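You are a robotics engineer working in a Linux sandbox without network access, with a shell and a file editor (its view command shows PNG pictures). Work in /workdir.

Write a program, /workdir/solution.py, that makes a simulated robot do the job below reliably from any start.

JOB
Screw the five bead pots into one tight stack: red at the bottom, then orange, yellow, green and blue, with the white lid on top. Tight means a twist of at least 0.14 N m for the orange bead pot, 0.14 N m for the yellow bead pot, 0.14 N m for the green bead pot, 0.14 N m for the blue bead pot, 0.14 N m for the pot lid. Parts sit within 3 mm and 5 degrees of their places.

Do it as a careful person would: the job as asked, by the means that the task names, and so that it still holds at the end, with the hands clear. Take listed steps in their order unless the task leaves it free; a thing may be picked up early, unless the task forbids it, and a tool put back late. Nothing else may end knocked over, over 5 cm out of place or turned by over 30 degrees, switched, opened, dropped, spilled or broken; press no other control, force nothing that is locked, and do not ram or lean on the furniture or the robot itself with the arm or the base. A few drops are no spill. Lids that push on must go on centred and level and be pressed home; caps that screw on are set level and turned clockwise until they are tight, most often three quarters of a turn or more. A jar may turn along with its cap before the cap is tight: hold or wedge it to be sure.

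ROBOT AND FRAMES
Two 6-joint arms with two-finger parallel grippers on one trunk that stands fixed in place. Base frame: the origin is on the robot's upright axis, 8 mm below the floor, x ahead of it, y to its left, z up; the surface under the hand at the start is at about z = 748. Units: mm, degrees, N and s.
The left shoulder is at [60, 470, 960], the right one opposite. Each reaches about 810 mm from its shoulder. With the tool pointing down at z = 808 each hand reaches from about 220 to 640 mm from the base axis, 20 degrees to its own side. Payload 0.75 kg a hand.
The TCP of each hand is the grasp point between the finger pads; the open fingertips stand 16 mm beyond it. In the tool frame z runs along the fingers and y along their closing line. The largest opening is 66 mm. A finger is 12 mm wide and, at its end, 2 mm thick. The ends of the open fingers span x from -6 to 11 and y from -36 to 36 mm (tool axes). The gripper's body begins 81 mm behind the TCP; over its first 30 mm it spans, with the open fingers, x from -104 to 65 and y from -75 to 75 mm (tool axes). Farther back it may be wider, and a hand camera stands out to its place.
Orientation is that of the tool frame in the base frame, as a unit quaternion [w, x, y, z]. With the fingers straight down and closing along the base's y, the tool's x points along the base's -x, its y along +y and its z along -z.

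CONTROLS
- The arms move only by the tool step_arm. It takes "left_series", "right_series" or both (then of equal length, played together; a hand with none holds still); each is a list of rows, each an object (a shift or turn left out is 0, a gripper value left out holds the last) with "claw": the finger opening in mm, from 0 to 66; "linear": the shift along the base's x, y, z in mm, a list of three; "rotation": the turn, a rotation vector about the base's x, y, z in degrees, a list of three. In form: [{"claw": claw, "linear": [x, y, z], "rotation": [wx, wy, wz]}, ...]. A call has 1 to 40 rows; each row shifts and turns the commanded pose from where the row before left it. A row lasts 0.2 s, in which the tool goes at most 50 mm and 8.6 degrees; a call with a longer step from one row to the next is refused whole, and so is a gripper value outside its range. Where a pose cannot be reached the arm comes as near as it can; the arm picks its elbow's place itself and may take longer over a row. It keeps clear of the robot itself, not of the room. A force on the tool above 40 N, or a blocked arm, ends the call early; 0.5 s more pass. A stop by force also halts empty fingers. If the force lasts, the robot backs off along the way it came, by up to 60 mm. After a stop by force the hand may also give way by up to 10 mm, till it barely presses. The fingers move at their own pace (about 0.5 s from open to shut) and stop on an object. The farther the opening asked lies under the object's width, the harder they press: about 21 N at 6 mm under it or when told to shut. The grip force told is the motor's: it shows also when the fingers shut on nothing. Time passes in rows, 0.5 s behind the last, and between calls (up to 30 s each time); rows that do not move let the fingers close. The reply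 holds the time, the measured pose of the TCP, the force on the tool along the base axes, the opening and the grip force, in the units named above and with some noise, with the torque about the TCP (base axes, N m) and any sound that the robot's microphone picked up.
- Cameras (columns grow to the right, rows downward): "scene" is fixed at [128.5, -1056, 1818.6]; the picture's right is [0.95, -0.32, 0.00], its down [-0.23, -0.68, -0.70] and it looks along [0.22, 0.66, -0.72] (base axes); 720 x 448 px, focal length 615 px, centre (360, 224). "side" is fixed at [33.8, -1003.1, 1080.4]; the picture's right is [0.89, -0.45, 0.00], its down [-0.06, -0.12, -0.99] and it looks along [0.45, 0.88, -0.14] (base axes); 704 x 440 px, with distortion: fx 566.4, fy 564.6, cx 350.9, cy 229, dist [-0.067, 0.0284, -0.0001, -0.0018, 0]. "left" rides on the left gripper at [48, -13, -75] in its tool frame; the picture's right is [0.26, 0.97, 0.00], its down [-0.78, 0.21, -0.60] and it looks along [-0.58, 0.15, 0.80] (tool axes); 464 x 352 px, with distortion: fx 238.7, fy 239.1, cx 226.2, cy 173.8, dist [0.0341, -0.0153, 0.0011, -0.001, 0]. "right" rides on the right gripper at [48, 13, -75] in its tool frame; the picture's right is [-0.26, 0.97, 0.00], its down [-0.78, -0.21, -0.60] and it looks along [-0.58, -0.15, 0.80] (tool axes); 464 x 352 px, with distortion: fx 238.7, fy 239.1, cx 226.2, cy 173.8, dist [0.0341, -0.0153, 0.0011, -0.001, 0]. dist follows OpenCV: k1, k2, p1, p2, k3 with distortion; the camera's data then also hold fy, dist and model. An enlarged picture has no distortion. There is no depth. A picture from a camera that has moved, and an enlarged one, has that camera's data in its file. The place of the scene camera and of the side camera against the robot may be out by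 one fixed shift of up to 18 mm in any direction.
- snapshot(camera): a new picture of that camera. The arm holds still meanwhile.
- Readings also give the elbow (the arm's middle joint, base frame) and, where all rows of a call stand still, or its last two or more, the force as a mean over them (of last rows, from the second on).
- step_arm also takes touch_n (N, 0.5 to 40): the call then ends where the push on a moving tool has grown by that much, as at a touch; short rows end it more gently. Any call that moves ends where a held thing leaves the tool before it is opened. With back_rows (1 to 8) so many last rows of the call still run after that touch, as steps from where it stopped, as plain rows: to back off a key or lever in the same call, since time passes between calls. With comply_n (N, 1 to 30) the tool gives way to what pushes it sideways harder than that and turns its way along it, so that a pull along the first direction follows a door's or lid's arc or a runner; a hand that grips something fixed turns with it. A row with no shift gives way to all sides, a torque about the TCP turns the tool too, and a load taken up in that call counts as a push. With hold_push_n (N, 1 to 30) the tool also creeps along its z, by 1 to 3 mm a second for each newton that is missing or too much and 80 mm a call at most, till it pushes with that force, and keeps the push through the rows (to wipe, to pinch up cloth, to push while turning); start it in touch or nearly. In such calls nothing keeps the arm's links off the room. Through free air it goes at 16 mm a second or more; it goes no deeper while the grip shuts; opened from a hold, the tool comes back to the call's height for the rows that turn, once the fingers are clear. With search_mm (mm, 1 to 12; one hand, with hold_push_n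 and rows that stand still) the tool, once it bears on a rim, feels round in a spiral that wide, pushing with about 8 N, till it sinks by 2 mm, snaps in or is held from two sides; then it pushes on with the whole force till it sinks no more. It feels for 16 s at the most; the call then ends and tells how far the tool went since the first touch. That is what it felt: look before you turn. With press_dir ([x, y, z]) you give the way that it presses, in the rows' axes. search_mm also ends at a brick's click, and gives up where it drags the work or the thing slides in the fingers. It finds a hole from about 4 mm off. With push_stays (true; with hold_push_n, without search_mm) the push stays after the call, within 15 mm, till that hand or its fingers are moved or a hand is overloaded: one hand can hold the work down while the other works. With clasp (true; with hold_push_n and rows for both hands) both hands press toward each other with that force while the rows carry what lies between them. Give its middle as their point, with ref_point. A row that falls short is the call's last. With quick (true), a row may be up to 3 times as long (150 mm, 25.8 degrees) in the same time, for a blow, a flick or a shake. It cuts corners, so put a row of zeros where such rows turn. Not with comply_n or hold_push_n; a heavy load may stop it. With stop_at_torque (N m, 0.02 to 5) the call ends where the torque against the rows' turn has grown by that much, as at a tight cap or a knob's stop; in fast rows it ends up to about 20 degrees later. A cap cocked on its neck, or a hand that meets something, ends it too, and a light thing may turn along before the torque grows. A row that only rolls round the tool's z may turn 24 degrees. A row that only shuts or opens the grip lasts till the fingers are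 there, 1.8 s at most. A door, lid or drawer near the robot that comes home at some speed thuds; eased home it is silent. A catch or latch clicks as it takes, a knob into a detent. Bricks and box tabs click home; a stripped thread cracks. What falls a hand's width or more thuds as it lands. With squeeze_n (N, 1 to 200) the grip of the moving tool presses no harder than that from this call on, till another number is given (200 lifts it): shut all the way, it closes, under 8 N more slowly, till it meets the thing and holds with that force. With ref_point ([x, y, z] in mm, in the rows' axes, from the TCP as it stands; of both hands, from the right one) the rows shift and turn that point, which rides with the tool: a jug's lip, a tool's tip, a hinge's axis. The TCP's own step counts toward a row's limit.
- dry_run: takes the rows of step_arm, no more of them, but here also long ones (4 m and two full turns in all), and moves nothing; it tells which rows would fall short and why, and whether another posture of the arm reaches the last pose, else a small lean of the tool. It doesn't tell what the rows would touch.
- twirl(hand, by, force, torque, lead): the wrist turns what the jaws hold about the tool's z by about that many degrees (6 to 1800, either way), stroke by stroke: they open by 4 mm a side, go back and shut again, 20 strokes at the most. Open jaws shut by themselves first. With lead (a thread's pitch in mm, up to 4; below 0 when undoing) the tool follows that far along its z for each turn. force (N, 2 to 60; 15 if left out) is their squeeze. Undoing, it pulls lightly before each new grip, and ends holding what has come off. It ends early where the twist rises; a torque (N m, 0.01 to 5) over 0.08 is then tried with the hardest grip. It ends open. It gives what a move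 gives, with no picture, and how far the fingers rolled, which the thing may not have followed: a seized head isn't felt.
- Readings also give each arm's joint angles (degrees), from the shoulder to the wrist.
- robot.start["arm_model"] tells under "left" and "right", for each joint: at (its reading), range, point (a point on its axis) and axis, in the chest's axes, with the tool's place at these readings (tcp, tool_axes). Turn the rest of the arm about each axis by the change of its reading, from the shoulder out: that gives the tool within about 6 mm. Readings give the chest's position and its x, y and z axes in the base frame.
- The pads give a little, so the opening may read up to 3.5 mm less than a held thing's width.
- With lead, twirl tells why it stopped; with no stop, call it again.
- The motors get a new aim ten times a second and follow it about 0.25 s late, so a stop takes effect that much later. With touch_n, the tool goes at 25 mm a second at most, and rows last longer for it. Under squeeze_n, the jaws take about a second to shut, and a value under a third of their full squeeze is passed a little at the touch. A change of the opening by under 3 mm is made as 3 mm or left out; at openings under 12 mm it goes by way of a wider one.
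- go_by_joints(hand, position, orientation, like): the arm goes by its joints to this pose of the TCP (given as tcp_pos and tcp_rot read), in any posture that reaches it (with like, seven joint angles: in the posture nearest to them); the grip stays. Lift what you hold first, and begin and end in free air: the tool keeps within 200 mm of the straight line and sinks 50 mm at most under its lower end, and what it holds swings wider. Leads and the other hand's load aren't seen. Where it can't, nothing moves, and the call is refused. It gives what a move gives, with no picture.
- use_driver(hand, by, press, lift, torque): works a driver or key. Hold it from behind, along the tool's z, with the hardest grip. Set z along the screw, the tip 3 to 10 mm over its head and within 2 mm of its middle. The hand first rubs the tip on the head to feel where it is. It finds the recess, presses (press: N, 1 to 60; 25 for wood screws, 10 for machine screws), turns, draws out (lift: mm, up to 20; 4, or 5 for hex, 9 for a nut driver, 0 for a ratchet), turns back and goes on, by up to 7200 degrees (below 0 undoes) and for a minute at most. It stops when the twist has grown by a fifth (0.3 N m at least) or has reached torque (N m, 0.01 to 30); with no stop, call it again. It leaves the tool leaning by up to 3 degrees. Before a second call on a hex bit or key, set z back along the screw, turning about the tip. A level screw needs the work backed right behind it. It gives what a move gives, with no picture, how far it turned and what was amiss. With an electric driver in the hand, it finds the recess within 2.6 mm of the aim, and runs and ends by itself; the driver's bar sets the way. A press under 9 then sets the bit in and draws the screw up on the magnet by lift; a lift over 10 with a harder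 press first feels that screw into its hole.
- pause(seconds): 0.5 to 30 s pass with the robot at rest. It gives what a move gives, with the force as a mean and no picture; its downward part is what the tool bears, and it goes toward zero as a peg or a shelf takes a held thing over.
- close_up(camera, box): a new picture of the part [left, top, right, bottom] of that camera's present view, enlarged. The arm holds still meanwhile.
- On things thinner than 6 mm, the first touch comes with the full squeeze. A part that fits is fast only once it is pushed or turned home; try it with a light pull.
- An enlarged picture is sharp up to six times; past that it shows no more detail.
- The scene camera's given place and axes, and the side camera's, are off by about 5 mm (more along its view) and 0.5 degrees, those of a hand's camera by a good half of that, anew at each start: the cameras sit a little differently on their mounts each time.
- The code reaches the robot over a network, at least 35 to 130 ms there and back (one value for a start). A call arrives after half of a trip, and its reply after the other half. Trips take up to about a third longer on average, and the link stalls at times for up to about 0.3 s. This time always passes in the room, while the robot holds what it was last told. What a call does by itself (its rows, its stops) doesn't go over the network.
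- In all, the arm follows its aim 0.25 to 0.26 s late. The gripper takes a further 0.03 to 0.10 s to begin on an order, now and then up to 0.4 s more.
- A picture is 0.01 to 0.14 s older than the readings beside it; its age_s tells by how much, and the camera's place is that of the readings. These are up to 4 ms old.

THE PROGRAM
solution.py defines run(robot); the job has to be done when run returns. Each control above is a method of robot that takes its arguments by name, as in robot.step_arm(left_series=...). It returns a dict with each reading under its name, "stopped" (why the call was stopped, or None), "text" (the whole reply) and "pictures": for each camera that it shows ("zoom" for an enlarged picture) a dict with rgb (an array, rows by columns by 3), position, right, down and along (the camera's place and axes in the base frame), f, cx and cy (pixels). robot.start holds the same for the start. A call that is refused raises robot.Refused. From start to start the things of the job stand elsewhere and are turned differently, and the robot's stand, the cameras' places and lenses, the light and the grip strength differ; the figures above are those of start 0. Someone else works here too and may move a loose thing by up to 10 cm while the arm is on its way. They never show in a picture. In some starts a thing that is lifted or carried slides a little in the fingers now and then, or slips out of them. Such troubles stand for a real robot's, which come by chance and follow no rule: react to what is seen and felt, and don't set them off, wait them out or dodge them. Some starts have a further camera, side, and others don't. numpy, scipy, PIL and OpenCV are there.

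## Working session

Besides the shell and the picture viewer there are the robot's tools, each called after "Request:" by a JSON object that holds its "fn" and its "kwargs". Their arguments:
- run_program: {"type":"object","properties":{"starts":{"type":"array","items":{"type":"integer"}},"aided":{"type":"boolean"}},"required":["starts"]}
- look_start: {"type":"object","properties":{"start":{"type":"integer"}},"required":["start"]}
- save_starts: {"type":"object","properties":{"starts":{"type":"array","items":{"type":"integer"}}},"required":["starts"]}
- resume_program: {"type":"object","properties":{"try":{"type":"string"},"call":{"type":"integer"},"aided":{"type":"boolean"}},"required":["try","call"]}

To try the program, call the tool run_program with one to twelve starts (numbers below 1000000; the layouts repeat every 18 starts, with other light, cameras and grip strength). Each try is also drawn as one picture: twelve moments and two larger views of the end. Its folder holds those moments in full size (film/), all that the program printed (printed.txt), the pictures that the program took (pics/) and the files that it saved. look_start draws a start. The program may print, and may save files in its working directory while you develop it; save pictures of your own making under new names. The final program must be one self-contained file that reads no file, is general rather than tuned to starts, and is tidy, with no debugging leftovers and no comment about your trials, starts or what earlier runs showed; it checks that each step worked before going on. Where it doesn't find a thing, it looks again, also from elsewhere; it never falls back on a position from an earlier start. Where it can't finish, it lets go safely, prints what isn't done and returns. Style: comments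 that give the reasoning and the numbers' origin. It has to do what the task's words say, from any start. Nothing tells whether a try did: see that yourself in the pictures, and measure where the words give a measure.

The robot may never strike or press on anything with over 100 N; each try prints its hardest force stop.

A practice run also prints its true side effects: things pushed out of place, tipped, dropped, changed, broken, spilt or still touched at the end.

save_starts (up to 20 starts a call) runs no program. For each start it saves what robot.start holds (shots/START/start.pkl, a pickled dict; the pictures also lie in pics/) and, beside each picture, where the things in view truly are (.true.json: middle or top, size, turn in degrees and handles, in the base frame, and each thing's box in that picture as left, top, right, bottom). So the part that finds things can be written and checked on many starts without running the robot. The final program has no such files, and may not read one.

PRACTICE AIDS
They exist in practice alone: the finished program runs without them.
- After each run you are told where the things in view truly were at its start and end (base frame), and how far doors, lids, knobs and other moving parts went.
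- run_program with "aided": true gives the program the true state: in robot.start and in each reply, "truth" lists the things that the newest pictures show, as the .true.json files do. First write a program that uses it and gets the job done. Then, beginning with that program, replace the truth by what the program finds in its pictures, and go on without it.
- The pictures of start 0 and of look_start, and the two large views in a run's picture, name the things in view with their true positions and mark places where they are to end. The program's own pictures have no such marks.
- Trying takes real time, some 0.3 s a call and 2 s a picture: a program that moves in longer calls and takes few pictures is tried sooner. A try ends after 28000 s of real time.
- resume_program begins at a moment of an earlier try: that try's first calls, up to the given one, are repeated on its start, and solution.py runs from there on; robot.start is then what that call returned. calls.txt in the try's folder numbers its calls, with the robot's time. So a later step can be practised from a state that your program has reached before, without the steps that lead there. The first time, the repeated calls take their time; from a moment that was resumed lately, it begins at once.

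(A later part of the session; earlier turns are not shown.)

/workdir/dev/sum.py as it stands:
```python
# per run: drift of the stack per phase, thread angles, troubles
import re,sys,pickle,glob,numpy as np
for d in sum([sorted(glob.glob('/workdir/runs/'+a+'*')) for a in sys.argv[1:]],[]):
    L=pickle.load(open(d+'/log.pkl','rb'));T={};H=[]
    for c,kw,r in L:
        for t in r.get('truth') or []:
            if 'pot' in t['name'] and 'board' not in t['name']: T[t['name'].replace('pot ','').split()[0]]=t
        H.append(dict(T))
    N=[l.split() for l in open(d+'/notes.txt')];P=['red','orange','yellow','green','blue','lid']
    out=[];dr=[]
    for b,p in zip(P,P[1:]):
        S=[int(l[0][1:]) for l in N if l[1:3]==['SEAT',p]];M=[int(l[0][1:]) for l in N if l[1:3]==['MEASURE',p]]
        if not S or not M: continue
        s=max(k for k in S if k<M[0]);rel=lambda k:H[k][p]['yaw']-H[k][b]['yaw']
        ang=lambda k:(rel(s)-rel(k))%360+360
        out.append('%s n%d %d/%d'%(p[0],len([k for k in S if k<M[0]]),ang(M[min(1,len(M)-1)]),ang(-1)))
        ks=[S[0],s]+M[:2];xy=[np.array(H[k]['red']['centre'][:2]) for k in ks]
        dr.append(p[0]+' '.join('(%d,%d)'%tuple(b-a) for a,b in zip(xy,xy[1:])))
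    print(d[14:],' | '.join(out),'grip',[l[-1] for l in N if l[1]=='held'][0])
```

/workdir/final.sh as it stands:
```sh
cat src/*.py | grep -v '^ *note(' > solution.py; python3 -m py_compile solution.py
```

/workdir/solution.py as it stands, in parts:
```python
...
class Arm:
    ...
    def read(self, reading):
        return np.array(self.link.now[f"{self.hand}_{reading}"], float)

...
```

Request:
{"fn": "run_program", "kwargs": {"starts": [41,43,44,45,46,47,48,49,50,51,52,53], "aided": true}}

```text
start 41: the program ran to its end; ended at 1499 s after 1150 calls; force stops 0; side effects: none; picture: runs/048_start41/film.png
truly, at the start (base frame, mm): red bead pot middle [536.0, -22.0, 759.0], turned -91.0 degrees; orange bead pot middle [572.0, -222.0, 759.0], turned -91.0 degrees; yellow bead pot middle [508.0, 99.0, 759.0], turned -91.0 degrees; green bead pot middle [503.0, -141.0, 759.0], turned -91.0 degrees; blue bead pot middle [579.0, 177.0, 759.0], turned -91.0 degrees; pot lid middle [594.0, -98.0, 748.0], turned -91.0 degrees; bead pot board middle [536.0, -22.0, 738.0], turned -91.0 degrees
truly, at the end (base frame, mm): red bead pot middle [337.0, 19.0, 751.0], turned 60.0 degrees; orange bead pot middle [337.0, 19.0, 779.0], turned 60.0 degrees; yellow bead pot middle [337.0, 19.0, 807.0], turned 72.0 degrees; green bead pot middle [337.0, 19.0, 835.0], turned 157.0 degrees; blue bead pot middle [337.0, 19.0, 863.0], turned 123.0 degrees; pot lid middle [337.0, 19.0, 881.0], turned -150.0 degrees
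The stack is complete and tight.

start 43: the program ran to its end; ended at 1403 s after 1034 calls; force stops 0; side effects: none; picture: runs/048_start43/film.png
truly, at the start (base frame, mm): red bead pot middle [504.0, 18.0, 764.0], turned -85.0 degrees; orange bead pot middle [563.0, -177.0, 764.0], turned -85.0 degrees; yellow bead pot middle [463.0, 135.0, 764.0], turned -85.0 degrees; green bead pot middle [486.0, -104.0, 764.0], turned -85.0 degrees; blue bead pot middle [525.0, 221.0, 764.0], turned -85.0 degrees; pot lid middle [571.0, -51.0, 753.0], turned -85.0 degrees; bead pot board middle [504.0, 18.0, 743.0], turned -85.0 degrees
truly, at the end (base frame, mm): red bead pot middle [313.0, 3.0, 756.0], turned 61.0 degrees; orange bead pot middle [313.0, 3.0, 784.0], turned 91.0 degrees; yellow bead pot middle [313.0, 3.0, 812.0], turned 68.0 degrees; green bead pot middle [313.0, 3.0, 841.0], turned 154.0 degrees; blue bead pot middle [313.0, 3.0, 869.0], turned 144.0 degrees; pot lid middle [313.0, 3.0, 886.0], turned -152.0 degrees
The stack is complete and tight.

start 44: the program ran to its end; ended at 1539 s after 1148 calls; force stops 0; side effects: none; picture: runs/048_start44/film.png
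truly, at the start (base frame, mm): red bead pot middle [524.0, 18.0, 759.0], turned -89.0 degrees; orange bead pot middle [568.0, -182.0, 759.0], turned -89.0 degrees; yellow bead pot middle [491.0, 137.0, 759.0], turned -89.0 degrees; green bead pot middle [496.0, -103.0, 759.0], turned -89.0 degrees; blue bead pot middle [560.0, 218.0, 759.0], turned -89.0 degrees; pot lid middle [586.0, -56.0, 748.0], turned -89.0 degrees; bead pot board middle [524.0, 18.0, 738.0], turned -89.0 degrees
truly, at the end (base frame, mm): red bead pot middle [319.0, -13.0, 751.0], turned 53.0 degrees; orange bead pot middle [319.0, -13.0, 779.0], turned 83.0 degrees; yellow bead pot middle [319.0, -13.0, 807.0], turned 59.0 degrees; green bead pot middle [319.0, -13.0, 835.0], turned 159.0 degrees; blue bead pot middle [319.0, -13.0, 864.0], turned 135.0 degrees; pot lid middle [319.0, -13.0, 881.0], turned -159.0 degrees
The stack is complete and tight.

start 45: the program ran to its end; ended at 1349 s after 984 calls; force stops 0; side effects: none; picture: runs/048_start45/film.png
truly, at the start (base frame, mm): red bead pot middle [500.0, 7.0, 759.0], turned -95.0 degrees; orange bead pot middle [521.0, -196.0, 759.0], turned -95.0 degrees; yellow bead pot middle [481.0, 129.0, 759.0], turned -95.0 degrees; green bead pot middle [459.0, -110.0, 759.0], turned -95.0 degrees; blue bead pot middle [558.0, 202.0, 759.0], turned -95.0 degrees; pot lid middle [553.0, -74.0, 748.0], turned -95.0 degrees; brass rod middle [386.0, -877.0, 802.0], turned -93.0 degrees; brass rod middle [383.0, -925.0, 802.0], turned -93.0 degrees; rod block middle [383.0, -925.0, 751.0], turned -93.0 degrees; slate foot middle [272.0, -920.0, 755.0], turned -93.0 degrees; brass rod middle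 [381.0, -973.0, 802.0], turned -93.0 degrees; sun catcher board middle [272.0, -920.0, 738.0], turned -93.0 degrees
truly, at the end (base frame, mm): red bead pot middle [332.0, -4.0, 751.0], turned 21.0 degrees; orange bead pot middle [332.0, -4.0, 779.0], turned 45.0 degrees; yellow bead pot middle [332.0, -4.0, 808.0], turned 70.0 degrees; green bead pot middle [332.0, -4.0, 836.0], turned 163.0 degrees; blue bead pot middle [332.0, -4.0, 864.0], turned 146.0 degrees; pot lid middle [332.0, -4.0, 881.0], turned -154.0 degrees
The stack is complete and tight.

start 46: the program ran to its end; ended at 1445 s after 1081 calls; force stops 0; side effects: none; picture: runs/048_start46/film.png
truly, at the start (base frame, mm): red bead pot middle [510.0, 38.0, 758.0], turned -88.0 degrees; orange bead pot middle [556.0, -161.0, 758.0], turned -88.0 degrees; yellow bead pot middle [477.0, 157.0, 758.0], turned -88.0 degrees; green bead pot middle [484.0, -83.0, 758.0], turned -88.0 degrees; blue bead pot middle [544.0, 239.0, 758.0], turned -88.0 degrees; pot lid middle [573.0, -35.0, 747.0], turned -88.0 degrees; bead pot board middle [510.0, 38.0, 737.0], turned -88.0 degrees; pot stack leaflet middle [773.0, 0.0, 866.0], turned -91.0 degrees
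truly, at the end (base frame, mm): red bead pot middle [315.0, -10.0, 750.0], turned -6.0 degrees; orange bead pot middle [315.0, -10.0, 778.0], turned 13.0 degrees; yellow bead pot middle [315.0, -10.0, 806.0], turned 2.0 degrees; green bead pot middle [315.0, -10.0, 834.0], turned 62.0 degrees; blue bead pot middle [315.0, -10.0, 863.0], turned 26.0 degrees; pot lid middle [315.0, -10.0, 880.0], turned 128.0 degrees
The stack is complete and tight.

start 47: the program ran to its end; ended at 1468 s after 1081 calls; force stops 0; side effects: none; picture: runs/048_start47/film.png
truly, at the start (base frame, mm): red bead pot middle [525.0, 28.0, 762.0], turned -87.0 degrees; orange bead pot middle [576.0, -170.0, 762.0], turned -87.0 degrees; yellow bead pot middle [489.0, 146.0, 762.0], turned -87.0 degrees; green bead pot middle [501.0, -94.0, 762.0], turned -87.0 degrees; blue bead pot middle [554.0, 229.0, 762.0], turned -87.0 degrees; pot lid middle [589.0, -44.0, 751.0], turned -87.0 degrees; brass rod middle [475.0, -831.0, 805.0], turned -87.0 degrees; brass rod middle [477.0, -879.0, 805.0], turned -87.0 degrees; slate foot middle [366.0, -884.0, 758.0], turned -87.0 degrees; sun catcher board middle [366.0, -884.0, 741.0], turned -87.0 degrees; rod block middle [477.0, -879.0, 754.0], turned -87.0 degrees; top rail middle [266.0, -888.0, 760.0], turned -87.0 degrees; rail rest middle [266.0, -888.0, 750.0], turned -87.0 degrees; brass rod middle [480.0, -927.0, 805.0], turned -87.0 degrees; bead pot board middle [525.0, 28.0, 741.0], turned -87.0 degrees; pot stack leaflet middle [772.0, 150.0, 870.0], turned -80.0 degrees
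truly, at the end (base frame, mm): red bead pot middle [335.0, -8.0, 754.0], turned 103.0 degrees; orange bead pot middle [335.0, -8.0, 782.0], turned 126.0 degrees; yellow bead pot middle [335.0, -8.0, 810.0], turned 138.0 degrees; green bead pot middle [335.0, -8.0, 839.0], turned -160.0 degrees; blue bead pot middle [335.0, -8.0, 867.0], turned 152.0 degrees; pot lid middle [335.0, -8.0, 884.0], turned -140.0 degrees
#703 !! ['stopped in row 1 (right hand): the held thing left the tool; the commanded pose is now the']
Trying again: the right arm: stopped in row 1 (right hand): the held thing left the tool; the commanded pose is now the measured one.
The stack is complete and tight.

start 48: the program ran to its end; ended at 1364 s after 1027 calls; force stops 0; side effects: none; picture: runs/048_start48/film.png
truly, at the start (base frame, mm): red bead pot middle [517.0, 10.0, 762.0], turned -87.0 degrees; orange bead pot middle [567.0, -188.0, 762.0], turned -87.0 degrees; yellow bead pot middle [480.0, 128.0, 762.0], turned -87.0 degrees; green bead pot middle [493.0, -112.0, 762.0], turned -87.0 degrees; blue bead pot middle [546.0, 212.0, 762.0], turned -87.0 degrees; pot lid middle [581.0, -62.0, 752.0], turned -87.0 degrees; brass rod middle [462.0, -849.0, 805.0], turned -88.0 degrees; brass rod middle [464.0, -897.0, 805.0], turned -88.0 degrees; slate foot middle [352.0, -901.0, 759.0], turned -88.0 degrees; sun catcher board middle [352.0, -901.0, 742.0], turned -88.0 degrees; rod block middle [464.0, -897.0, 755.0], turned -88.0 degrees; top rail middle [252.0, -905.0, 761.0], turned -88.0 degrees; brass rod middle [466.0, -944.0, 805.0], turned -88.0 degrees; bead pot board middle [517.0, 10.0, 742.0], turned -87.0 degrees
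truly, at the end (base frame, mm): red bead pot middle [311.0, -21.0, 754.0], turned 101.0 degrees; orange bead pot middle [311.0, -21.0, 783.0], turned 126.0 degrees; yellow bead pot middle [311.0, -21.0, 811.0], turned 90.0 degrees; green bead pot middle [311.0, -21.0, 839.0], turned 146.0 degrees; blue bead pot middle [311.0, -21.0, 867.0], turned 117.0 degrees; pot lid middle [311.0, -21.0, 885.0], turned 175.0 degrees
The stack is complete and tight.

start 49: the program ran to its end; ended at 1499 s after 1119 calls; force stops 0; side effects: none; picture: runs/048_start49/film.png
truly, at the start (base frame, mm): red bead pot middle [505.0, 42.0, 769.0], turned -87.0 degrees; orange bead pot middle [555.0, -156.0, 769.0], turned -87.0 degrees; yellow bead pot middle [469.0, 160.0, 769.0], turned -87.0 degrees; green bead pot middle [481.0, -80.0, 769.0], turned -87.0 degrees; blue bead pot middle [535.0, 243.0, 769.0], turned -87.0 degrees; pot lid middle [568.0, -30.0, 758.0], turned -87.0 degrees; bead pot board middle [505.0, 42.0, 748.0], turned -87.0 degrees; pot stack leaflet middle [773.0, -42.0, 877.0], turned -79.0 degrees
truly, at the end (base frame, mm): red bead pot middle [331.0, -6.0, 761.0], turned 137.0 degrees; orange bead pot middle [331.0, -6.0, 789.0], turned 166.0 degrees; yellow bead pot middle [331.0, -6.0, 818.0], turned 138.0 degrees; green bead pot middle [331.0, -6.0, 846.0], turned 151.0 degrees; blue bead pot middle [331.0, -6.0, 874.0], turned 123.0 degrees; pot lid middle [331.0, -6.0, 891.0], turned -139.0 degrees
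The stack is complete and tight.

start 50: the program ran to its end; ended at 1511 s after 1169 calls; force stops 0; side effects: none; picture: runs/048_start50/film.png
truly, at the start (base frame, mm): red bead pot middle [541.0, -11.0, 767.0], turned -90.0 degrees; orange bead pot middle [580.0, -211.0, 767.0], turned -90.0 degrees; yellow bead pot middle [511.0, 109.0, 767.0], turned -90.0 degrees; green bead pot middle [511.0, -131.0, 767.0], turned -90.0 degrees; blue bead pot middle [581.0, 189.0, 767.0], turned -90.0 degrees; pot lid middle [601.0, -86.0, 756.0], turned -90.0 degrees; bead pot board middle [541.0, -11.0, 746.0], turned -90.0 degrees
truly, at the end (base frame, mm): red bead pot middle [330.0, -10.0, 759.0], turned 124.0 degrees; orange bead pot middle [330.0, -10.0, 787.0], turned 125.0 degrees; yellow bead pot middle [330.0, -10.0, 815.0], turned 94.0 degrees; green bead pot middle [330.0, -10.0, 843.0], turned 147.0 degrees; blue bead pot middle [330.0, -10.0, 871.0], turned 112.0 degrees; pot lid middle [330.0, -10.0, 889.0], turned 175.0 degrees
Trying again: something is in the right hand's way.
The stack is complete and tight.

start 51: the program ran to its end; ended at 1359 s after 1065 calls; force stops 0; side effects: none; picture: runs/048_start51/film.png
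truly, at the start (base frame, mm): red bead pot middle [507.0, 30.0, 761.0], turned -86.0 degrees; orange bead pot middle [562.0, -166.0, 761.0], turned -86.0 degrees; yellow bead pot middle [469.0, 148.0, 761.0], turned -86.0 degrees; green bead pot middle [486.0, -91.0, 761.0], turned -86.0 degrees; blue bead pot middle [533.0, 233.0, 761.0], turned -86.0 degrees; pot lid middle [573.0, -40.0, 750.0], turned -86.0 degrees; brass rod middle [461.0, -839.0, 804.0], turned -88.0 degrees; brass rod middle [462.0, -887.0, 804.0], turned -88.0 degrees; slate foot middle [351.0, -890.0, 757.0], turned -88.0 degrees; rod block middle [462.0, -887.0, 753.0], turned -88.0 degrees; sun catcher board middle [351.0, -890.0, 740.0], turned -88.0 degrees; brass rod middle [464.0, -934.0, 804.0], turned -88.0 degrees; top rail middle [251.0, -894.0, 759.0], turned -88.0 degrees; rail rest middle [251.0, -894.0, 749.0], turned -88.0 degrees; bead pot board middle [507.0, 30.0, 740.0], turned -86.0 degrees
truly, at the end (base frame, mm): red bead pot middle [317.0, -8.0, 753.0], turned 104.0 degrees; orange bead pot middle [317.0, -8.0, 781.0], turned 128.0 degrees; yellow bead pot middle [317.0, -8.0, 809.0], turned 103.0 degrees; green bead pot middle [317.0, -8.0, 838.0], turned 167.0 degrees; blue bead pot middle [317.0, -8.0, 866.0], turned 139.0 degrees; pot lid middle [317.0, -8.0, 883.0], turned -164.0 degrees
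The stack is complete and tight.

start 52: the program ran to its end; ended at 1552 s after 1183 calls; force stops 0; side effects: none; picture: runs/048_start52/film.png
truly, at the start (base frame, mm): red bead pot middle [519.0, -18.0, 767.0], turned -90.0 degrees; orange bead pot middle [558.0, -218.0, 767.0], turned -90.0 degrees; yellow bead pot middle [490.0, 102.0, 767.0], turned -90.0 degrees; green bead pot middle [489.0, -138.0, 767.0], turned -90.0 degrees; blue bead pot middle [560.0, 182.0, 767.0], turned -90.0 degrees; pot lid middle [579.0, -93.0, 756.0], turned -90.0 degrees; bead pot board middle [519.0, -18.0, 746.0], turned -90.0 degrees
truly, at the end (base frame, mm): red bead pot middle [331.0, -1.0, 759.0], turned 108.0 degrees; orange bead pot middle [331.0, -1.0, 787.0], turned 93.0 degrees; yellow bead pot middle [331.0, -1.0, 815.0], turned 70.0 degrees; green bead pot middle [331.0, -1.0, 843.0], turned 157.0 degrees; blue bead pot middle [331.0, -1.0, 871.0], turned 119.0 degrees; pot lid middle [331.0, -1.0, 889.0], turned 120.0 degrees
The stack is complete and tight.

start 53: the program ran to its end; ended at 1490 s after 1105 calls; force stops 0; side effects: none; picture: runs/048_start53/film.png
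truly, at the start (base frame, mm): red bead pot middle [520.0, 26.0, 768.0], turned -87.0 degrees; orange bead pot middle [570.0, -172.0, 768.0], turned -87.0 degrees; yellow bead pot middle [485.0, 145.0, 768.0], turned -87.0 degrees; green bead pot middle [496.0, -95.0, 768.0], turned -87.0 degrees; blue bead pot middle [551.0, 228.0, 768.0], turned -87.0 degrees; pot lid middle [584.0, -46.0, 757.0], turned -87.0 degrees; brass rod middle [433.0, -872.0, 810.0], turned -91.0 degrees; brass rod middle [432.0, -920.0, 810.0], turned -91.0 degrees; slate foot middle [320.0, -918.0, 764.0], turned -91.0 degrees; rod block middle [432.0, -920.0, 760.0], turned -91.0 degrees; brass rod middle [432.0, -968.0, 810.0], turned -91.0 degrees; sun catcher board middle [320.0, -918.0, 747.0], turned -91.0 degrees; top rail middle [220.0, -917.0, 766.0], turned -91.0 degrees; rail rest middle [220.0, -917.0, 756.0], turned -91.0 degrees
truly, at the end (base frame, mm): red bead pot middle [322.0, 7.0, 760.0], turned 11.0 degrees; orange bead pot middle [322.0, 7.0, 788.0], turned 28.0 degrees; yellow bead pot middle [322.0, 7.0, 816.0], turned 41.0 degrees; green bead pot middle [322.0, 7.0, 844.0], turned 116.0 degrees; blue bead pot middle [322.0, 7.0, 873.0], turned 142.0 degrees; pot lid middle [322.0, 7.0, 890.0], turned -152.0 degrees
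The stack is complete and tight.
```

```bash
cd /workdir; python3 dev/sum.py 048; grep -h SPLIT runs/048*/notes.txt; for s in 47 50; do echo == $s; grep -v '^#[0-9]* roll' runs/048_start$s/notes.txt | grep -B7 -A10 -m1 TROUBLE | cut -c1-170; done; cat dev/p2.py; python3 dev/p2.py 048 | cut -c1-220
```

```text
048_start41 o n2 529/540 | y n2 526/541 | g n2 525/540 | b n2 525/541 | l n2 511/539 grip 28.2
048_start43 o n2 526/540 | y n2 528/540 | g n2 529/539 | b n2 529/541 | l n2 498/540 grip 33.2
048_start44 o n2 531/539 | y n2 528/540 | g n2 526/540 | b n2 527/540 | l n2 495/540 grip 32.6
048_start45 o n2 524/540 | y n2 528/540 | g n2 528/540 | b n2 529/540 | l n2 504/540 grip 33.0
048_start46 o n2 528/540 | y n2 524/539 | g n2 522/540 | b n2 523/539 | l n2 435/540 grip 22.8
048_start47 o n2 530/540 | y n2 527/540 | g n2 528/540 | b n2 527/539 | l n2 514/540 grip 33.1
048_start48 o n2 529/541 | y n2 527/540 | g n2 527/539 | b n2 528/540 | l n2 470/539 grip 33.3
048_start49 o n2 529/539 | y n2 495/540 | g n2 530/540 | b n2 526/540 | l n2 508/541 grip 32.9
048_start50 o n2 519/540 | y n2 527/540 | g n2 527/541 | b n2 526/540 | l n2 476/540 grip 30.6
048_start51 o n2 534/542 | y n2 528/540 | g n2 526/539 | b n2 527/540 | l n2 488/541 grip 32.5
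048_start52 o n2 529/540 | y n2 529/540 | g n2 528/540 | b n2 528/541 | l n2 481/605 grip 32.9
048_start53 o n2 530/540 | y n2 527/540 | g n2 527/540 | b n2 527/540 | l n2 501/540 grip 33.0
== 47
#638 loc green [-187.5  -22.    75.9] 0.80
#638 SEAT blue [0.4 0.  0. ] [ 0.1 -0.1 30.3] | blu 339 -4 869 y75 t0 | gre 339 -4 839 y-102 t0
#684 loc blue [-188.9  -21.3  104.6] 0.92
#684 MEASURE blue [ 0.   0.  28.7] [0. 0. 0.] | blu 337 -4 867 y-155 t0 | gre 337 -4 839 y-119 t0 | red 337 -4 754 y110 t0
#684 pick lid right 0 30
#693 loc lid [ 58.7 -76.3   1.3] 1.00
#699 settle 0 [-0.6 -0.1  0.4] [23.1 16.7]
#703 TROUBLE the right arm: stopped in row 1 (right hand): the held thing left the tool; the commanded pose is now the measured one
#703 LOST lid [ 58.2 -76.2  16.8]
#707 pick lid right 0 30
#712 loc lid [ 58.4 -75.6   1.3] 1.00
#728 settle 5 [-0.9 -0.7 -0.7] [23.3 16.7]
#736 loc lid [ -12.7 -157.1   12.6] 1.00
#736 held lid [ 1.9 -0.4 21. ] 48.6 33.3
#746 pick blue right 0 0
#753 loc blue [-189.3  -21.   105.7] 0.92
#753 pick lid right 0 0
#760 loc lid [  -8.2 -158.6    1.8] 1.00
== 50
#135 held red [ 7.4  0.1 23.4] 48.8 30.6
#145 pick red left 0 0
#154 loc red [-204.8   12.1   -6.5] 0.94
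#154 pick red right 0 0
#163 loc red [-204.7   13.1   -5.2] 0.93
#163 pick orange right 0 0
#170 loc orange [  40.2 -198.5    0.2] 0.94
#186 TROUBLE something is in the right hand's way
#186 pick red right 0 0
#193 loc red [-204.7   12.9   -5.3] 0.93
#193 pick orange right 0 0
#200 loc orange [  40.4 -198.6    0.2] 0.94
#214 settle 4 [-0.8 -0.3 -0.9] [-0.1  0.1]
#222 loc orange [-203.2 -152.2   10.2] 0.93
#222 held orange [-1.1 -0.2 21. ] 48.8 31.5
#228 loc orange [-205.3   13.4   54.6] 0.94
#228 held orange [-3.1 -0.1 21.5] 48.5 29.9
#228 loc red [-203.7   13.5   -5.3] 0.76
import pickle,glob,sys,re,numpy as np
for d in sum([sorted(glob.glob('/workdir/runs/'+a+'*')) for a in sys.argv[1:]],[]):
    o=None;rel0=None;seen=False;pre=[]
    for l in open(d+'/notes.txt'):
        w=l.split();y=[int(v) for v in re.findall(r' y(-?\d+)',l)]
        if w[1:3]==['held','lid']: h=re.findall(r'\[(.*?)\]',l)[0].split();(o if o else pre).append('(%s,%s)'%(h[0],h[2]))
        if w[1:3]==['MEASURE','lid']:
            seen=True
            if o: o.append('\n    a%d'%((rel0-y[0]+y[1])%360+360) if y else '\n   ')
        if w[1:3]==['SEAT','lid'] and not seen and y: rel0=y[0]-y[1]
        if w[1]=='holding' and not o: o=[d[14:],pre[-1]]
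        if w[1]=='roll' and o: o.append('%.0f/%.0f'%(100*float(w[3]),100*float(w[4])))
    if o: print(' '.join(o[:-2]))
048_start41 (0.7,21.5) 
    a511 4/22 14/28 15/11 15/12 14/17 19/11 16/11 21/8 20/12 21/10 21/13 19/13 23/14 
    a534 22/18 23/19 21/15 20/15 23/12 21/14 22/14 22/19 22/8 24/16 41/1 
    a540 40/2
048_start43 (1.5,23.3) 
    a498 3/3 3/8 13/9 16/10 18/8 19/10 19/8 20/15 23/17 20/14 22/18 20/14 
    a534 17/4 20/2 19/1 22/2 21/2 21/7 18/6 19/9 20/7 22/7 23/3 73/8 
    a540 56/6
048_start44 (0.5,22.9) 
    a495 1/7 3/15 9/3 16/5 18/6 19/6 18/2 19/4 20/6 21/5 22/12 20/10 
    a533 21/4 22/5 22/7 23/5 21/13 22/12 23/17 21/15 23/13 22/14 24/17 43/13 
    a539 64/3
048_start45 (1.2,22.6) 
    a504 3/13 8/7 18/7 19/10 18/11 21/9 19/8 21/9 20/12 19/18 23/7 23/8 23/7 24/3 
    a536 22/33 23/35 18/15 13/13 22/15 23/12 25/13 57/1 
    a540 72/6
048_start46 (0.5,24.2) 
    a435 1/13 3/11 4/15 3/6 2/10 
    a486 2/5 3/4 4/11 14/2 12/6 8/7 
    a526 15/5 16/6 17/7 20/7 19/8 18/11 19/8 18/9 22/18 22/20 22/11 23/14 21/9 14/10 23/13 24/13 15/11 
    a538 20/11 21/11 20/8 24/6 48/19 
    a539 48/14
048_start47 (0.2,21.3) 
    a514 7/12 15/4 17/15 17/18 18/10 19/10 20/12 21/13 20/10 22/13 22/13 21/20 22/14 21/22 22/13 
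    a537 20/4 22/6 23/8 21/8 24/17 68/18 
    a539 68/23
048_start48 (2.4,23.1) 
    a471 3/4 2/11 2/12 2/11 11/6 17/11 18/6 
    a527 11/1 18/21 19/23 19/4 21/6 20/20 23/5 21/8 23/4 23/5 23/10 23/15 23/2 24/3 24/2 22/2 24/4 25/2 25/9 
    a537 24/14 62/15 
    a539 50/10
048_start49 (0.8,23.1) 
    a508 1/7 11/10 15/8 16/7 19/9 19/10 20/10 21/13 23/10 21/11 22/14 21/14 21/13 21/11 23/11 
    a540 22/19 21/19 22/31 24/35 32/11 57/8 
    a541 44/11
048_start50 (1.5,21.5) 
    a476 2/17 2/18 3/18 6/11 16/9 17/7 16/9 
    a528 17/13 18/15 18/10 18/10 20/11 22/17 21/18 20/14 23/16 20/19 23/18 22/17 21/9 22/12 24/14 21/6 24/3 23/5 21/7 22/7 
    a540 23/26 87/8 
    a540 71/10
048_start51 (0.5,23.2) 
    a487 3/30 2/17 2/14 13/23 17/14 16/11 17/14 20/15 19/13 
    a532 22/18 21/9 21/18 23/15 24/17 23/4 23/6 21/5 22/5 23/5 21/7 22/7 22/4 48/4 
    a540 76/5
048_start52 (1.3,23.7) 
    a481 2/17 1/2 4/2 2/4 3/8 
    a531 3/11 2/7 3/4 4/7 8/6 11/8 
    a585 13/15 18/14 19/7 21/21 18/12 19/11 21/3 21/11 22/12 22/13 23/19 23/9 23/10 23/6 24/16 24/11 23/9 22/8 25/18 
    a605 23/13 24/23 26/24 78/9 
    a605 62/4
048_start53 (-0.1,21.2) 
    a501 3/17 6/5 16/4 16/6 18/15 17/13 20/16 20/11 20/10 21/11 23/12 22/11 
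    a534 22/10 22/18 22/21 23/12 23/11 22/17 23/15 23/12 22/17 24/5 51/11 
    a540 67/16
```

```bash
cd /workdir && cat dev/tr.py; python3 dev/tr.py 048_start50 170 215 orange | cut -c1-200; grep -E 'SEAT lid|MEASURE lid' runs/048_start52/notes.txt | head -7 | cut -c1-170
```

```text
import pickle,sys,numpy as np
L=pickle.load(open('/workdir/runs/'+sys.argv[1]+'/log.pkl','rb'));a,b=int(sys.argv[2]),int(sys.argv[3]);names=sys.argv[4:]
for i in range(a,b):
    c,kw,r=L[i]
    t=[(t['name'][:6],t['centre'],t['yaw'],t['tilt']) for t in r.get('truth') or [] if any(n in t['name'] for n in names) and 'board' not in t['name']]
    print(i,c[:9],r.get('t'),'L',r.get('left_tcp_pos'),'R',r.get('right_tcp_pos'),t)
170 close_up None L None R None [('orange', [580.0, -211.0, 767.0], -90.0, 0)]
171 step_arm 267.5 L [278.0, 402.8, 979.0] R [579.1, -212.6, 811.8] [('orange', [580.0, -211.0, 767.0], -90.0, 0)]
172 go_by_joi 268.3 L [278.0, 402.8, 979.0] R [580.4, -211.9, 811.7] [('orange', [580.0, -211.0, 767.0], -90.0, 0)]
173 step_arm 270.7 L [278.0, 402.8, 979.0] R [580.8, -211.7, 777.9] [('orange', [580.0, -211.0, 767.0], -90.0, 0)]
174 go_by_joi 271.5 L [278.0, 402.8, 979.0] R [580.4, -211.6, 777.1] [('orange', [580.0, -211.0, 767.0], -90.0, 0)]
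175 step_arm 272.9 L [278.0, 402.8, 979.0] R [578.7, -212.6, 771.1] [('orange', [580.0, -211.0, 767.0], -90.0, 0)]
176 go_by_joi 273.7 L [278.0, 402.8, 979.0] R [578.2, -212.9, 771.9] [('orange', [580.0, -211.0, 767.0], -90.0, 0)]
177 step_arm 274.9 L [278.0, 402.8, 979.0] R [579.5, -212.1, 770.1] [('orange', [580.0, -211.0, 767.0], -90.0, 0)]
178 go_by_joi 275.7 L [278.0, 402.8, 979.0] R [578.7, -212.6, 771.8] [('orange', [580.0, -211.0, 767.0], -90.0, 0)]
179 step_arm 276.9 L [278.0, 402.8, 979.0] R [578.0, -212.9, 767.5] [('orange', [580.0, -211.0, 767.0], -90.0, 0)]
180 go_by_joi 277.7 L [278.0, 402.8, 979.0] R [578.4, -212.7, 767.4] [('orange', [580.0, -211.0, 767.0], -90.0, 0)]
181 step_arm 278.9 L [278.0, 402.8, 979.0] R [579.7, -211.9, 770.4] [('orange', [580.0, -211.0, 767.0], -90.0, 0)]
182 go_by_joi 279.7 L [278.1, 402.8, 979.0] R [577.7, -212.7, 769.8] [('orange', [580.0, -211.0, 767.0], -90.0, 0)]
183 step_arm 280.9 L [278.0, 402.8, 979.0] R [580.2, -211.3, 771.1] [('orange', [580.0, -211.0, 767.0], -90.0, 0)]
184 go_by_joi 281.7 L [278.0, 402.8, 979.0] R [580.5, -211.1, 771.1] [('orange', [580.0, -211.0, 767.0], -90.0, 0)]
185 step_arm 282.9 L [278.1, 402.8, 979.0] R [577.1, -215.3, 766.8] [('orange', [580.0, -211.0, 767.0], -90.0, 0)]
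186 go_by_joi 283.7 L [278.1, 402.8, 979.0] R [577.8, -214.9, 767.8] [('orange', [580.0, -211.0, 767.0], -90.0, 0)]
187 step_arm 285.5 L [278.0, 402.8, 979.0] R [578.9, -213.9, 840.1] [('orange', [580.0, -211.0, 767.0], -90.0, 0)]
188 go_by_joi 286.3 L [278.1, 402.8, 979.0] R [579.6, -213.2, 843.6] [('orange', [580.0, -211.0, 767.0], -90.0, 0)]
189 step_arm 290.5 L [278.0, 402.8, 979.0] R [328.5, -14.3, 839.2] [('orange', [580.0, -211.0, 767.0], -90.0, 0)]
190 go_by_joi 291.3 L [278.1, 402.8, 979.0] R [328.2, -15.1, 839.2] [('orange', [580.0, -211.0, 767.0], -90.0, 0)]
191 step_arm 292.7 L [278.1, 402.8, 979.0] R [329.0, -13.9, 815.6] [('orange', [580.0, -211.0, 767.0], -90.0, 0)]
192 go_by_joi 293.5 L [278.1, 402.8, 979.0] R [328.5, -14.9, 815.1] [('orange', [580.0, -211.0, 767.0], -90.0, 0)]
193 close_up None L None R None [('orange', [580.0, -211.0, 767.0], -90.0, 0)]
194 step_arm 295.0 L [278.1, 402.8, 979.0] R [328.6, -14.3, 842.1] [('orange', [580.0, -211.0, 767.0], -90.0, 0)]
195 go_by_joi 295.8 L [278.1, 402.8, 979.0] R [328.8, -14.2, 842.2] [('orange', [580.0, -211.0, 767.0], -90.0, 0)]
196 step_arm 299.8 L [278.1, 402.8, 979.0] R [564.9, -220.5, 840.8] [('orange', [580.0, -211.0, 767.0], -90.0, 0)]
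197 go_by_joi 300.6 L [278.1, 402.8, 979.0] R [566.1, -219.7, 845.2] [('orange', [580.0, -211.0, 767.0], -90.0, 0)]
198 step_arm 302.2 L [278.1, 402.8, 979.0] R [565.4, -218.3, 815.8] [('orange', [580.0, -211.0, 767.0], -90.0, 0)]
199 go_by_joi 303.0 L [278.1, 402.8, 979.0] R [564.5, -220.1, 814.6] [('orange', [580.0, -211.0, 767.0], -90.0, 0)]
200 close_up None L None R None [('orange', [580.0, -211.0, 767.0], -90.0, 0)]
201 step_arm 304.4 L [278.1, 402.8, 979.0] R [579.5, -212.6, 811.0] [('orange', [580.0, -211.0, 767.0], -90.0, 0)]
202 go_by_joi 305.1 L [278.1, 402.8, 979.0] R [580.7, -212.1, 811.1] [('orange', [580.0, -211.0, 767.0], -90.0, 0)]
203 step_arm 307.6 L [278.1, 402.8, 979.0] R [580.2, -212.1, 776.7] [('orange', [580.0, -211.0, 767.0], -90.0, 0)]
204 go_by_joi 308.4 L [278.1, 402.8, 979.0] R [579.6, -212.4, 775.5] [('orange', [580.0, -211.0, 767.0], -90.0, 0)]
205 step_arm 309.8 L [278.1, 402.8, 979.0] R [578.6, -212.9, 768.8] [('orange', [580.0, -211.0, 767.0], -90.0, 0)]
206 go_by_joi 310.6 L [278.1, 402.8, 979.0] R [579.5, -212.6, 769.6] [('orange', [580.0, -211.0, 767.0], -90.0, 0)]
207 step_arm 311.8 L [278.1, 402.8, 979.0] R [578.5, -212.6, 771.8] [('orange', [580.0, -211.0, 767.0], -90.0, 0)]
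208 go_by_joi 312.6 L [278.1, 402.8, 979.0] R [578.6, -212.5, 773.8] [('orange', [580.0, -211.0, 767.0], -90.0, 0)]
209 step_arm 313.8 L [278.1, 402.8, 979.0] R [580.0, -211.6, 771.4] [('orange', [580.0, -211.0, 767.0], -90.0, 0)]
210 go_by_joi 314.6 L [278.1, 402.8, 979.0] R [579.6, -212.0, 768.8] [('orange', [580.0, -211.0, 767.0], -90.0, 0)]
211 step_arm 315.7 L [278.1, 402.8, 979.0] R [579.1, -212.1, 770.7] [('orange', [580.0, -211.0, 767.0], -90.0, 0)]
212 go_by_joi 316.5 L [278.1, 402.8, 979.0] R [578.0, -212.6, 769.5] [('orange', [580.0, -211.0, 767.0], -90.0, 0)]
213 step_arm 317.7 L [278.1, 402.8, 979.0] R [581.6, -211.8, 771.9] [('orange', [580.0, -211.0, 767.0], -90.0, 0)]
214 go_by_joi 318.5 L [278.1, 402.8, 979.0] R [579.7, -212.8, 771.8] [('orange', [580.0, -211.0, 767.0], -90.0, 0)]
#822 SEAT lid [0.5 0.1 0. ] [-0.7 -0.6 64.9] | lid 333 4 924 y92 t8 | blu 334 5 872 y-154 t0
#829 SEAT lid [0.  0.6 0. ] [ 0.  -0.  34.5] | lid 334 5 895 y92 t4 | blu 334 5 872 y-154 t0
#837 MEASURE lid [ 0.   0.  31.7] [-0.2  0.7  0. ] | lid 335 2 892 y132 t0 | blu 335 2 872 y-179 t0 | red 335 2 759 y122 t0
#849 SEAT lid [ 0.4 -0.5  0. ] [-0.2 -0.1 30.4] | lid 335 2 892 y132 t0 | blu 335 2 872 y-179 t0
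#857 MEASURE lid [ 0.   0.  28.8] [ 0.4 -0.1  0. ] | lid 333 1 890 y-68 t0 | blu 333 1 872 y167 t0 | red 333 1 759 y108 t0
#877 MEASURE lid [ 0.   0.  28.8] [-0.1  0.4  0. ] | lid 333 1 890 y-68 t0 | blu 333 1 872 y167 t0 | red 333 1 759 y108 t0
#923 MEASURE lid [ 0.   0.  28.4] [0.2 0.3 0. ] | lid 333 1 890 y-118 t0 | blu 333 1 872 y167 t0 | red 333 1 759 y108 t0
```

```bash
cd /workdir && sh final.sh && python3 - <<'EOF'
import ast,re,collections
s=open('solution.py').read();t=ast.parse(s)
words=collections.Counter(re.findall(r'[A-Za-z_]\w*',re.sub(r'#.*','',s)))
for n in ast.walk(t):
    if isinstance(n,(ast.FunctionDef,ast.ClassDef)) and words[n.name]<2: print('unused def',n.name)
    if isinstance(n,ast.FunctionDef):
        st={x.id for x in ast.walk(n) if isinstance(x,ast.Name) and isinstance(x.ctx,ast.Store)}|{a.arg for a in n.args.args}
        ld={x.id for x in ast.walk(n) if isinstance(x,ast.Name) and isinstance(x.ctx,ast.Load)}
        if st-ld-{'_','self'}: print(n.name,st-ld-{'_','self'})
    if isinstance(n,ast.Attribute) and isinstance(n.ctx,ast.Store) and words[n.attr]<2: print('attr',n.attr)
for n in t.body:
    if isinstance(n,ast.Assign):
        for x in ast.walk(n.targets[0]):
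            if isinstance(x,ast.Name) and words[x.id]<2: print('const',x.id)
print(len(s.splitlines()),max(map(len,s.splitlines())))
EOF
grep -nE 'note|truth|open\(|pickle|start [0-9]|trial run|earlier' solution.py; grep -n '#' solution.py | sed 's/^\([0-9]*\):.*# /\1 /' | cut -c1-130 | head -150
```

```text
unused def run
1389 115
132:    """What separates an arm's readings from the truth, and where it finds the board."""
1339:        """After trouble, get the hand empty and clear, and note where to look for what it held."""
26 the fingers' largest opening
31 The kit's own measures: the parts' outer sizes, and finer ones read from enlarged pictures.
32 of pots and lid
34 of the coloured ring round a pot's foot
35 from foot to foot when screwed home
37 of the wood that shows round the felt
70 --------------------------------------------------------------------------------------------- the arms
91 the third of the seven listed joints is fixed
119 a radian counts as the hand's length
126 damped, for poses out of reach
134 Expected sizes: offsets of the five joints after the waist (deg; the waist's merges with the
135 board's place), bending of the shoulder under weight (deg), shift of the hand (mm), turn of
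136 the camera on its mount (deg); then the board's x, y, z and yaw, which are all but free.
173 The robot's own figures, from how far the joints' readings trail their commands.
174 a joint stops this short (deg)
175 of the joints (N m per radian)
176 each about 0.6 mm at the TCP
184 learnt as it goes; row 1 forward, row -1 back
185 the joint angles last commanded
187 the last picture that was not enlarged
188 the torque that the last joint's friction alone shows
223 the arm would meet the trunk
227 a hand lying nearly flat bends the wrist back
230 from true angles back to read ones
232 a straight elbow is singular
288 the most that a call takes
291 a stop leaves the robot's aim where the arm is
306 take up the slack first
311 Short moves are the ones that must end well, so the leads are learnt from them.
315 Left with its whole lead a joint would creep on at the next tremor. The jump also mends
316 the robot's own aim, which fast rows leave a few millimetres off.
332 8 degrees a row at most, of which the waist's swing takes up to one for every 4 mm.
345 more than sticking joints explain
359 The arm gives under the load and bends the wrist, which would drag the stack along.
411 ------------------------------------------------------------------------------------------ the cameras
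420 to pixel middles
439 the polynomial holds only within the picture
472 so that no edge slips through the grid
478 asinh lets many fair edges outweigh a few very strong ones.
486 ------------------------------------------------------------------------------------------ calibration
505 The wooden rim is a strip under 15 pixels wide with a fifth more red to blue than beside it.
521 The board's x, y, z and yaw: anywhere ahead within both arms' reach. Then the camera's tilt.
540 in half millimetres
541 Wood is warmer than felt and table, and brighter than felt, though less so than a finger's edge.
547 The edge itself is where red rises most steeply; a parabola places it between the samples.
574 A fingertip's outline as the hand's camera sees it (tool frame, y from the pad): upper edge, end
575 and lower edge, each with its two ends and the direction that leads off the finger.
591 Stances for calibration, for the left hand (the right one mirrors them): x, y, z, the direction in
592 which the camera looks, lean. Much roll and some lean tell the wrist's offsets apart.
599 until the board is found, its frame is the base frame
602 in free air, the way that screwing goes
611 as on a pot; the box below then holds both fingertips
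617 across all that lies ahead of the robot
620 a good quarter of the outline's points
624 each fit tells where to look for the rim in the next view
630 a true edge is good to a fraction of a pixel
635 ------------------------------------------------------------------------------------- seeing the parts
637 Hue of each pot in the plane of `chroma` (deg).
699 In the hand's shadow the white lid is as often darker than the pale table as lighter.
707 a step of 8 % stands out of the cameras' grain
722 From the robot's platform to just behind the board, short of the leaflet and its pictures.
732 A pot is about as high as wide, so it looks round from any side: face the circle to the camera.
739 The lid has to stand out all round, or a patch of table between black fingers would pass for it.
785 the beads fill it from 8 to 27 mm up
794 A pot's two ends look much alike, so each quarter of the compass gets a search of its own.
801 ---------------------------------------------------------------------------------------------- the job
803 Points on the open hand (tool frame) that must keep clear of the other parts: the backs of the
804 fingers, which thicken by 0.45 mm a millimetre, the camera, and the front of the gripper's body.
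810 the middle of the pads (tool frame)
811 from a grip to where the camera shows the whole part (tool frame)
812 of a carried part's foot over the felt; from so low it would land upright
813 this far from the stack, the hand's body (130 mm to its corners) can turn freely
814 a screwing stroke runs from minus to plus this twist; the last joint ends at 175 deg
816 A thread takes one and a half turns. Over its last 30 deg the twist rises from next to nothing to
817 about 0.23 N m, and there it stops hard. The table holds the stack with 0.01 N m per newton on it.
818 a twist that tells that this last stretch has begun (N m)
819 keeps the stack from turning along until then (N)
820 as a share of the grip's force; from about 0.8 on the fingers slide down a pot
829 the one at work; the other is parked
830 what it holds
831 that part's foot in the tool frame
832 where that part can be stood
833 where each part was last seen
834 each part's hue in this light
835 the parts that are in place
836 where the stack is to stand
838 ---- getting about
873 ---- finding things
881 each new attempt looks from other places
892 Both hands reach this place on the table pointing straight down, which on the board they do not.
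925 at last beyond the board's end
935 ---- taking and putting
941 so low a part is placed against the fingertips, which must clear what is below
969 Nearly all of an upright pot's outline shows from here; one upside down matches three quarters.
973 the stack was moved with the part on it
1023 From the table it has to go high: if it slid down, it would catch the board's edge.
1075 aslant, so that the band shows
1080 The hand leans with the pot to grip it, as far as it can, and the other way to let go.
1093 any further, the hand's body nears the ground
1094 the arm follows that lean most easily
1100 from up to 55 deg it rocks upright by itself
1105 ---- screwing
1112 27 mm clear is more than a pot can slide down in the fingers. 3 mm toward the camera's
1113 side, the held part does not hide the band below.
1135 the error of sight
1144 tremor and the error in height must not let it drag the stack
1154 the band under it stands out much better
1162 A cocked lid hangs 3 mm and more aside; the error of sight is half of that.
1177 the fingertips' 16 mm, and 5 for the error of a depth seen in one picture
1197 Once the thread holds harder than the table, the stack walks on its edge and drags the hand.
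1204 under which nothing can be overtightened
1211 with the first stroke, just short of the thread's end
1212 pressed firmly, the fingertips would slide past the lid
1253 Bent between the hands, the threads bind with up to 0.6 of the bending moment.
1254 Weak fingers slip before the limit, and then creep off sideways.
1263 That hand's body comes within 8 mm of the lid, so the fingers keep 60 deg and more from its side.
1274 A thread that binds feels tight too, so a fresh grip has to meet the stop again
1275 within the three steps that take up the give of pads and wrists. 0.3 N m is twice
1276 what the job asks, and more than a thread takes while it still turns.
1288 ---- the whole
1309 with the arm that will screw: the two calibrations differ by some millimetres
1328 to be gripped afresh, from straight above
1353 signs that the part is not where it is thought to be
```

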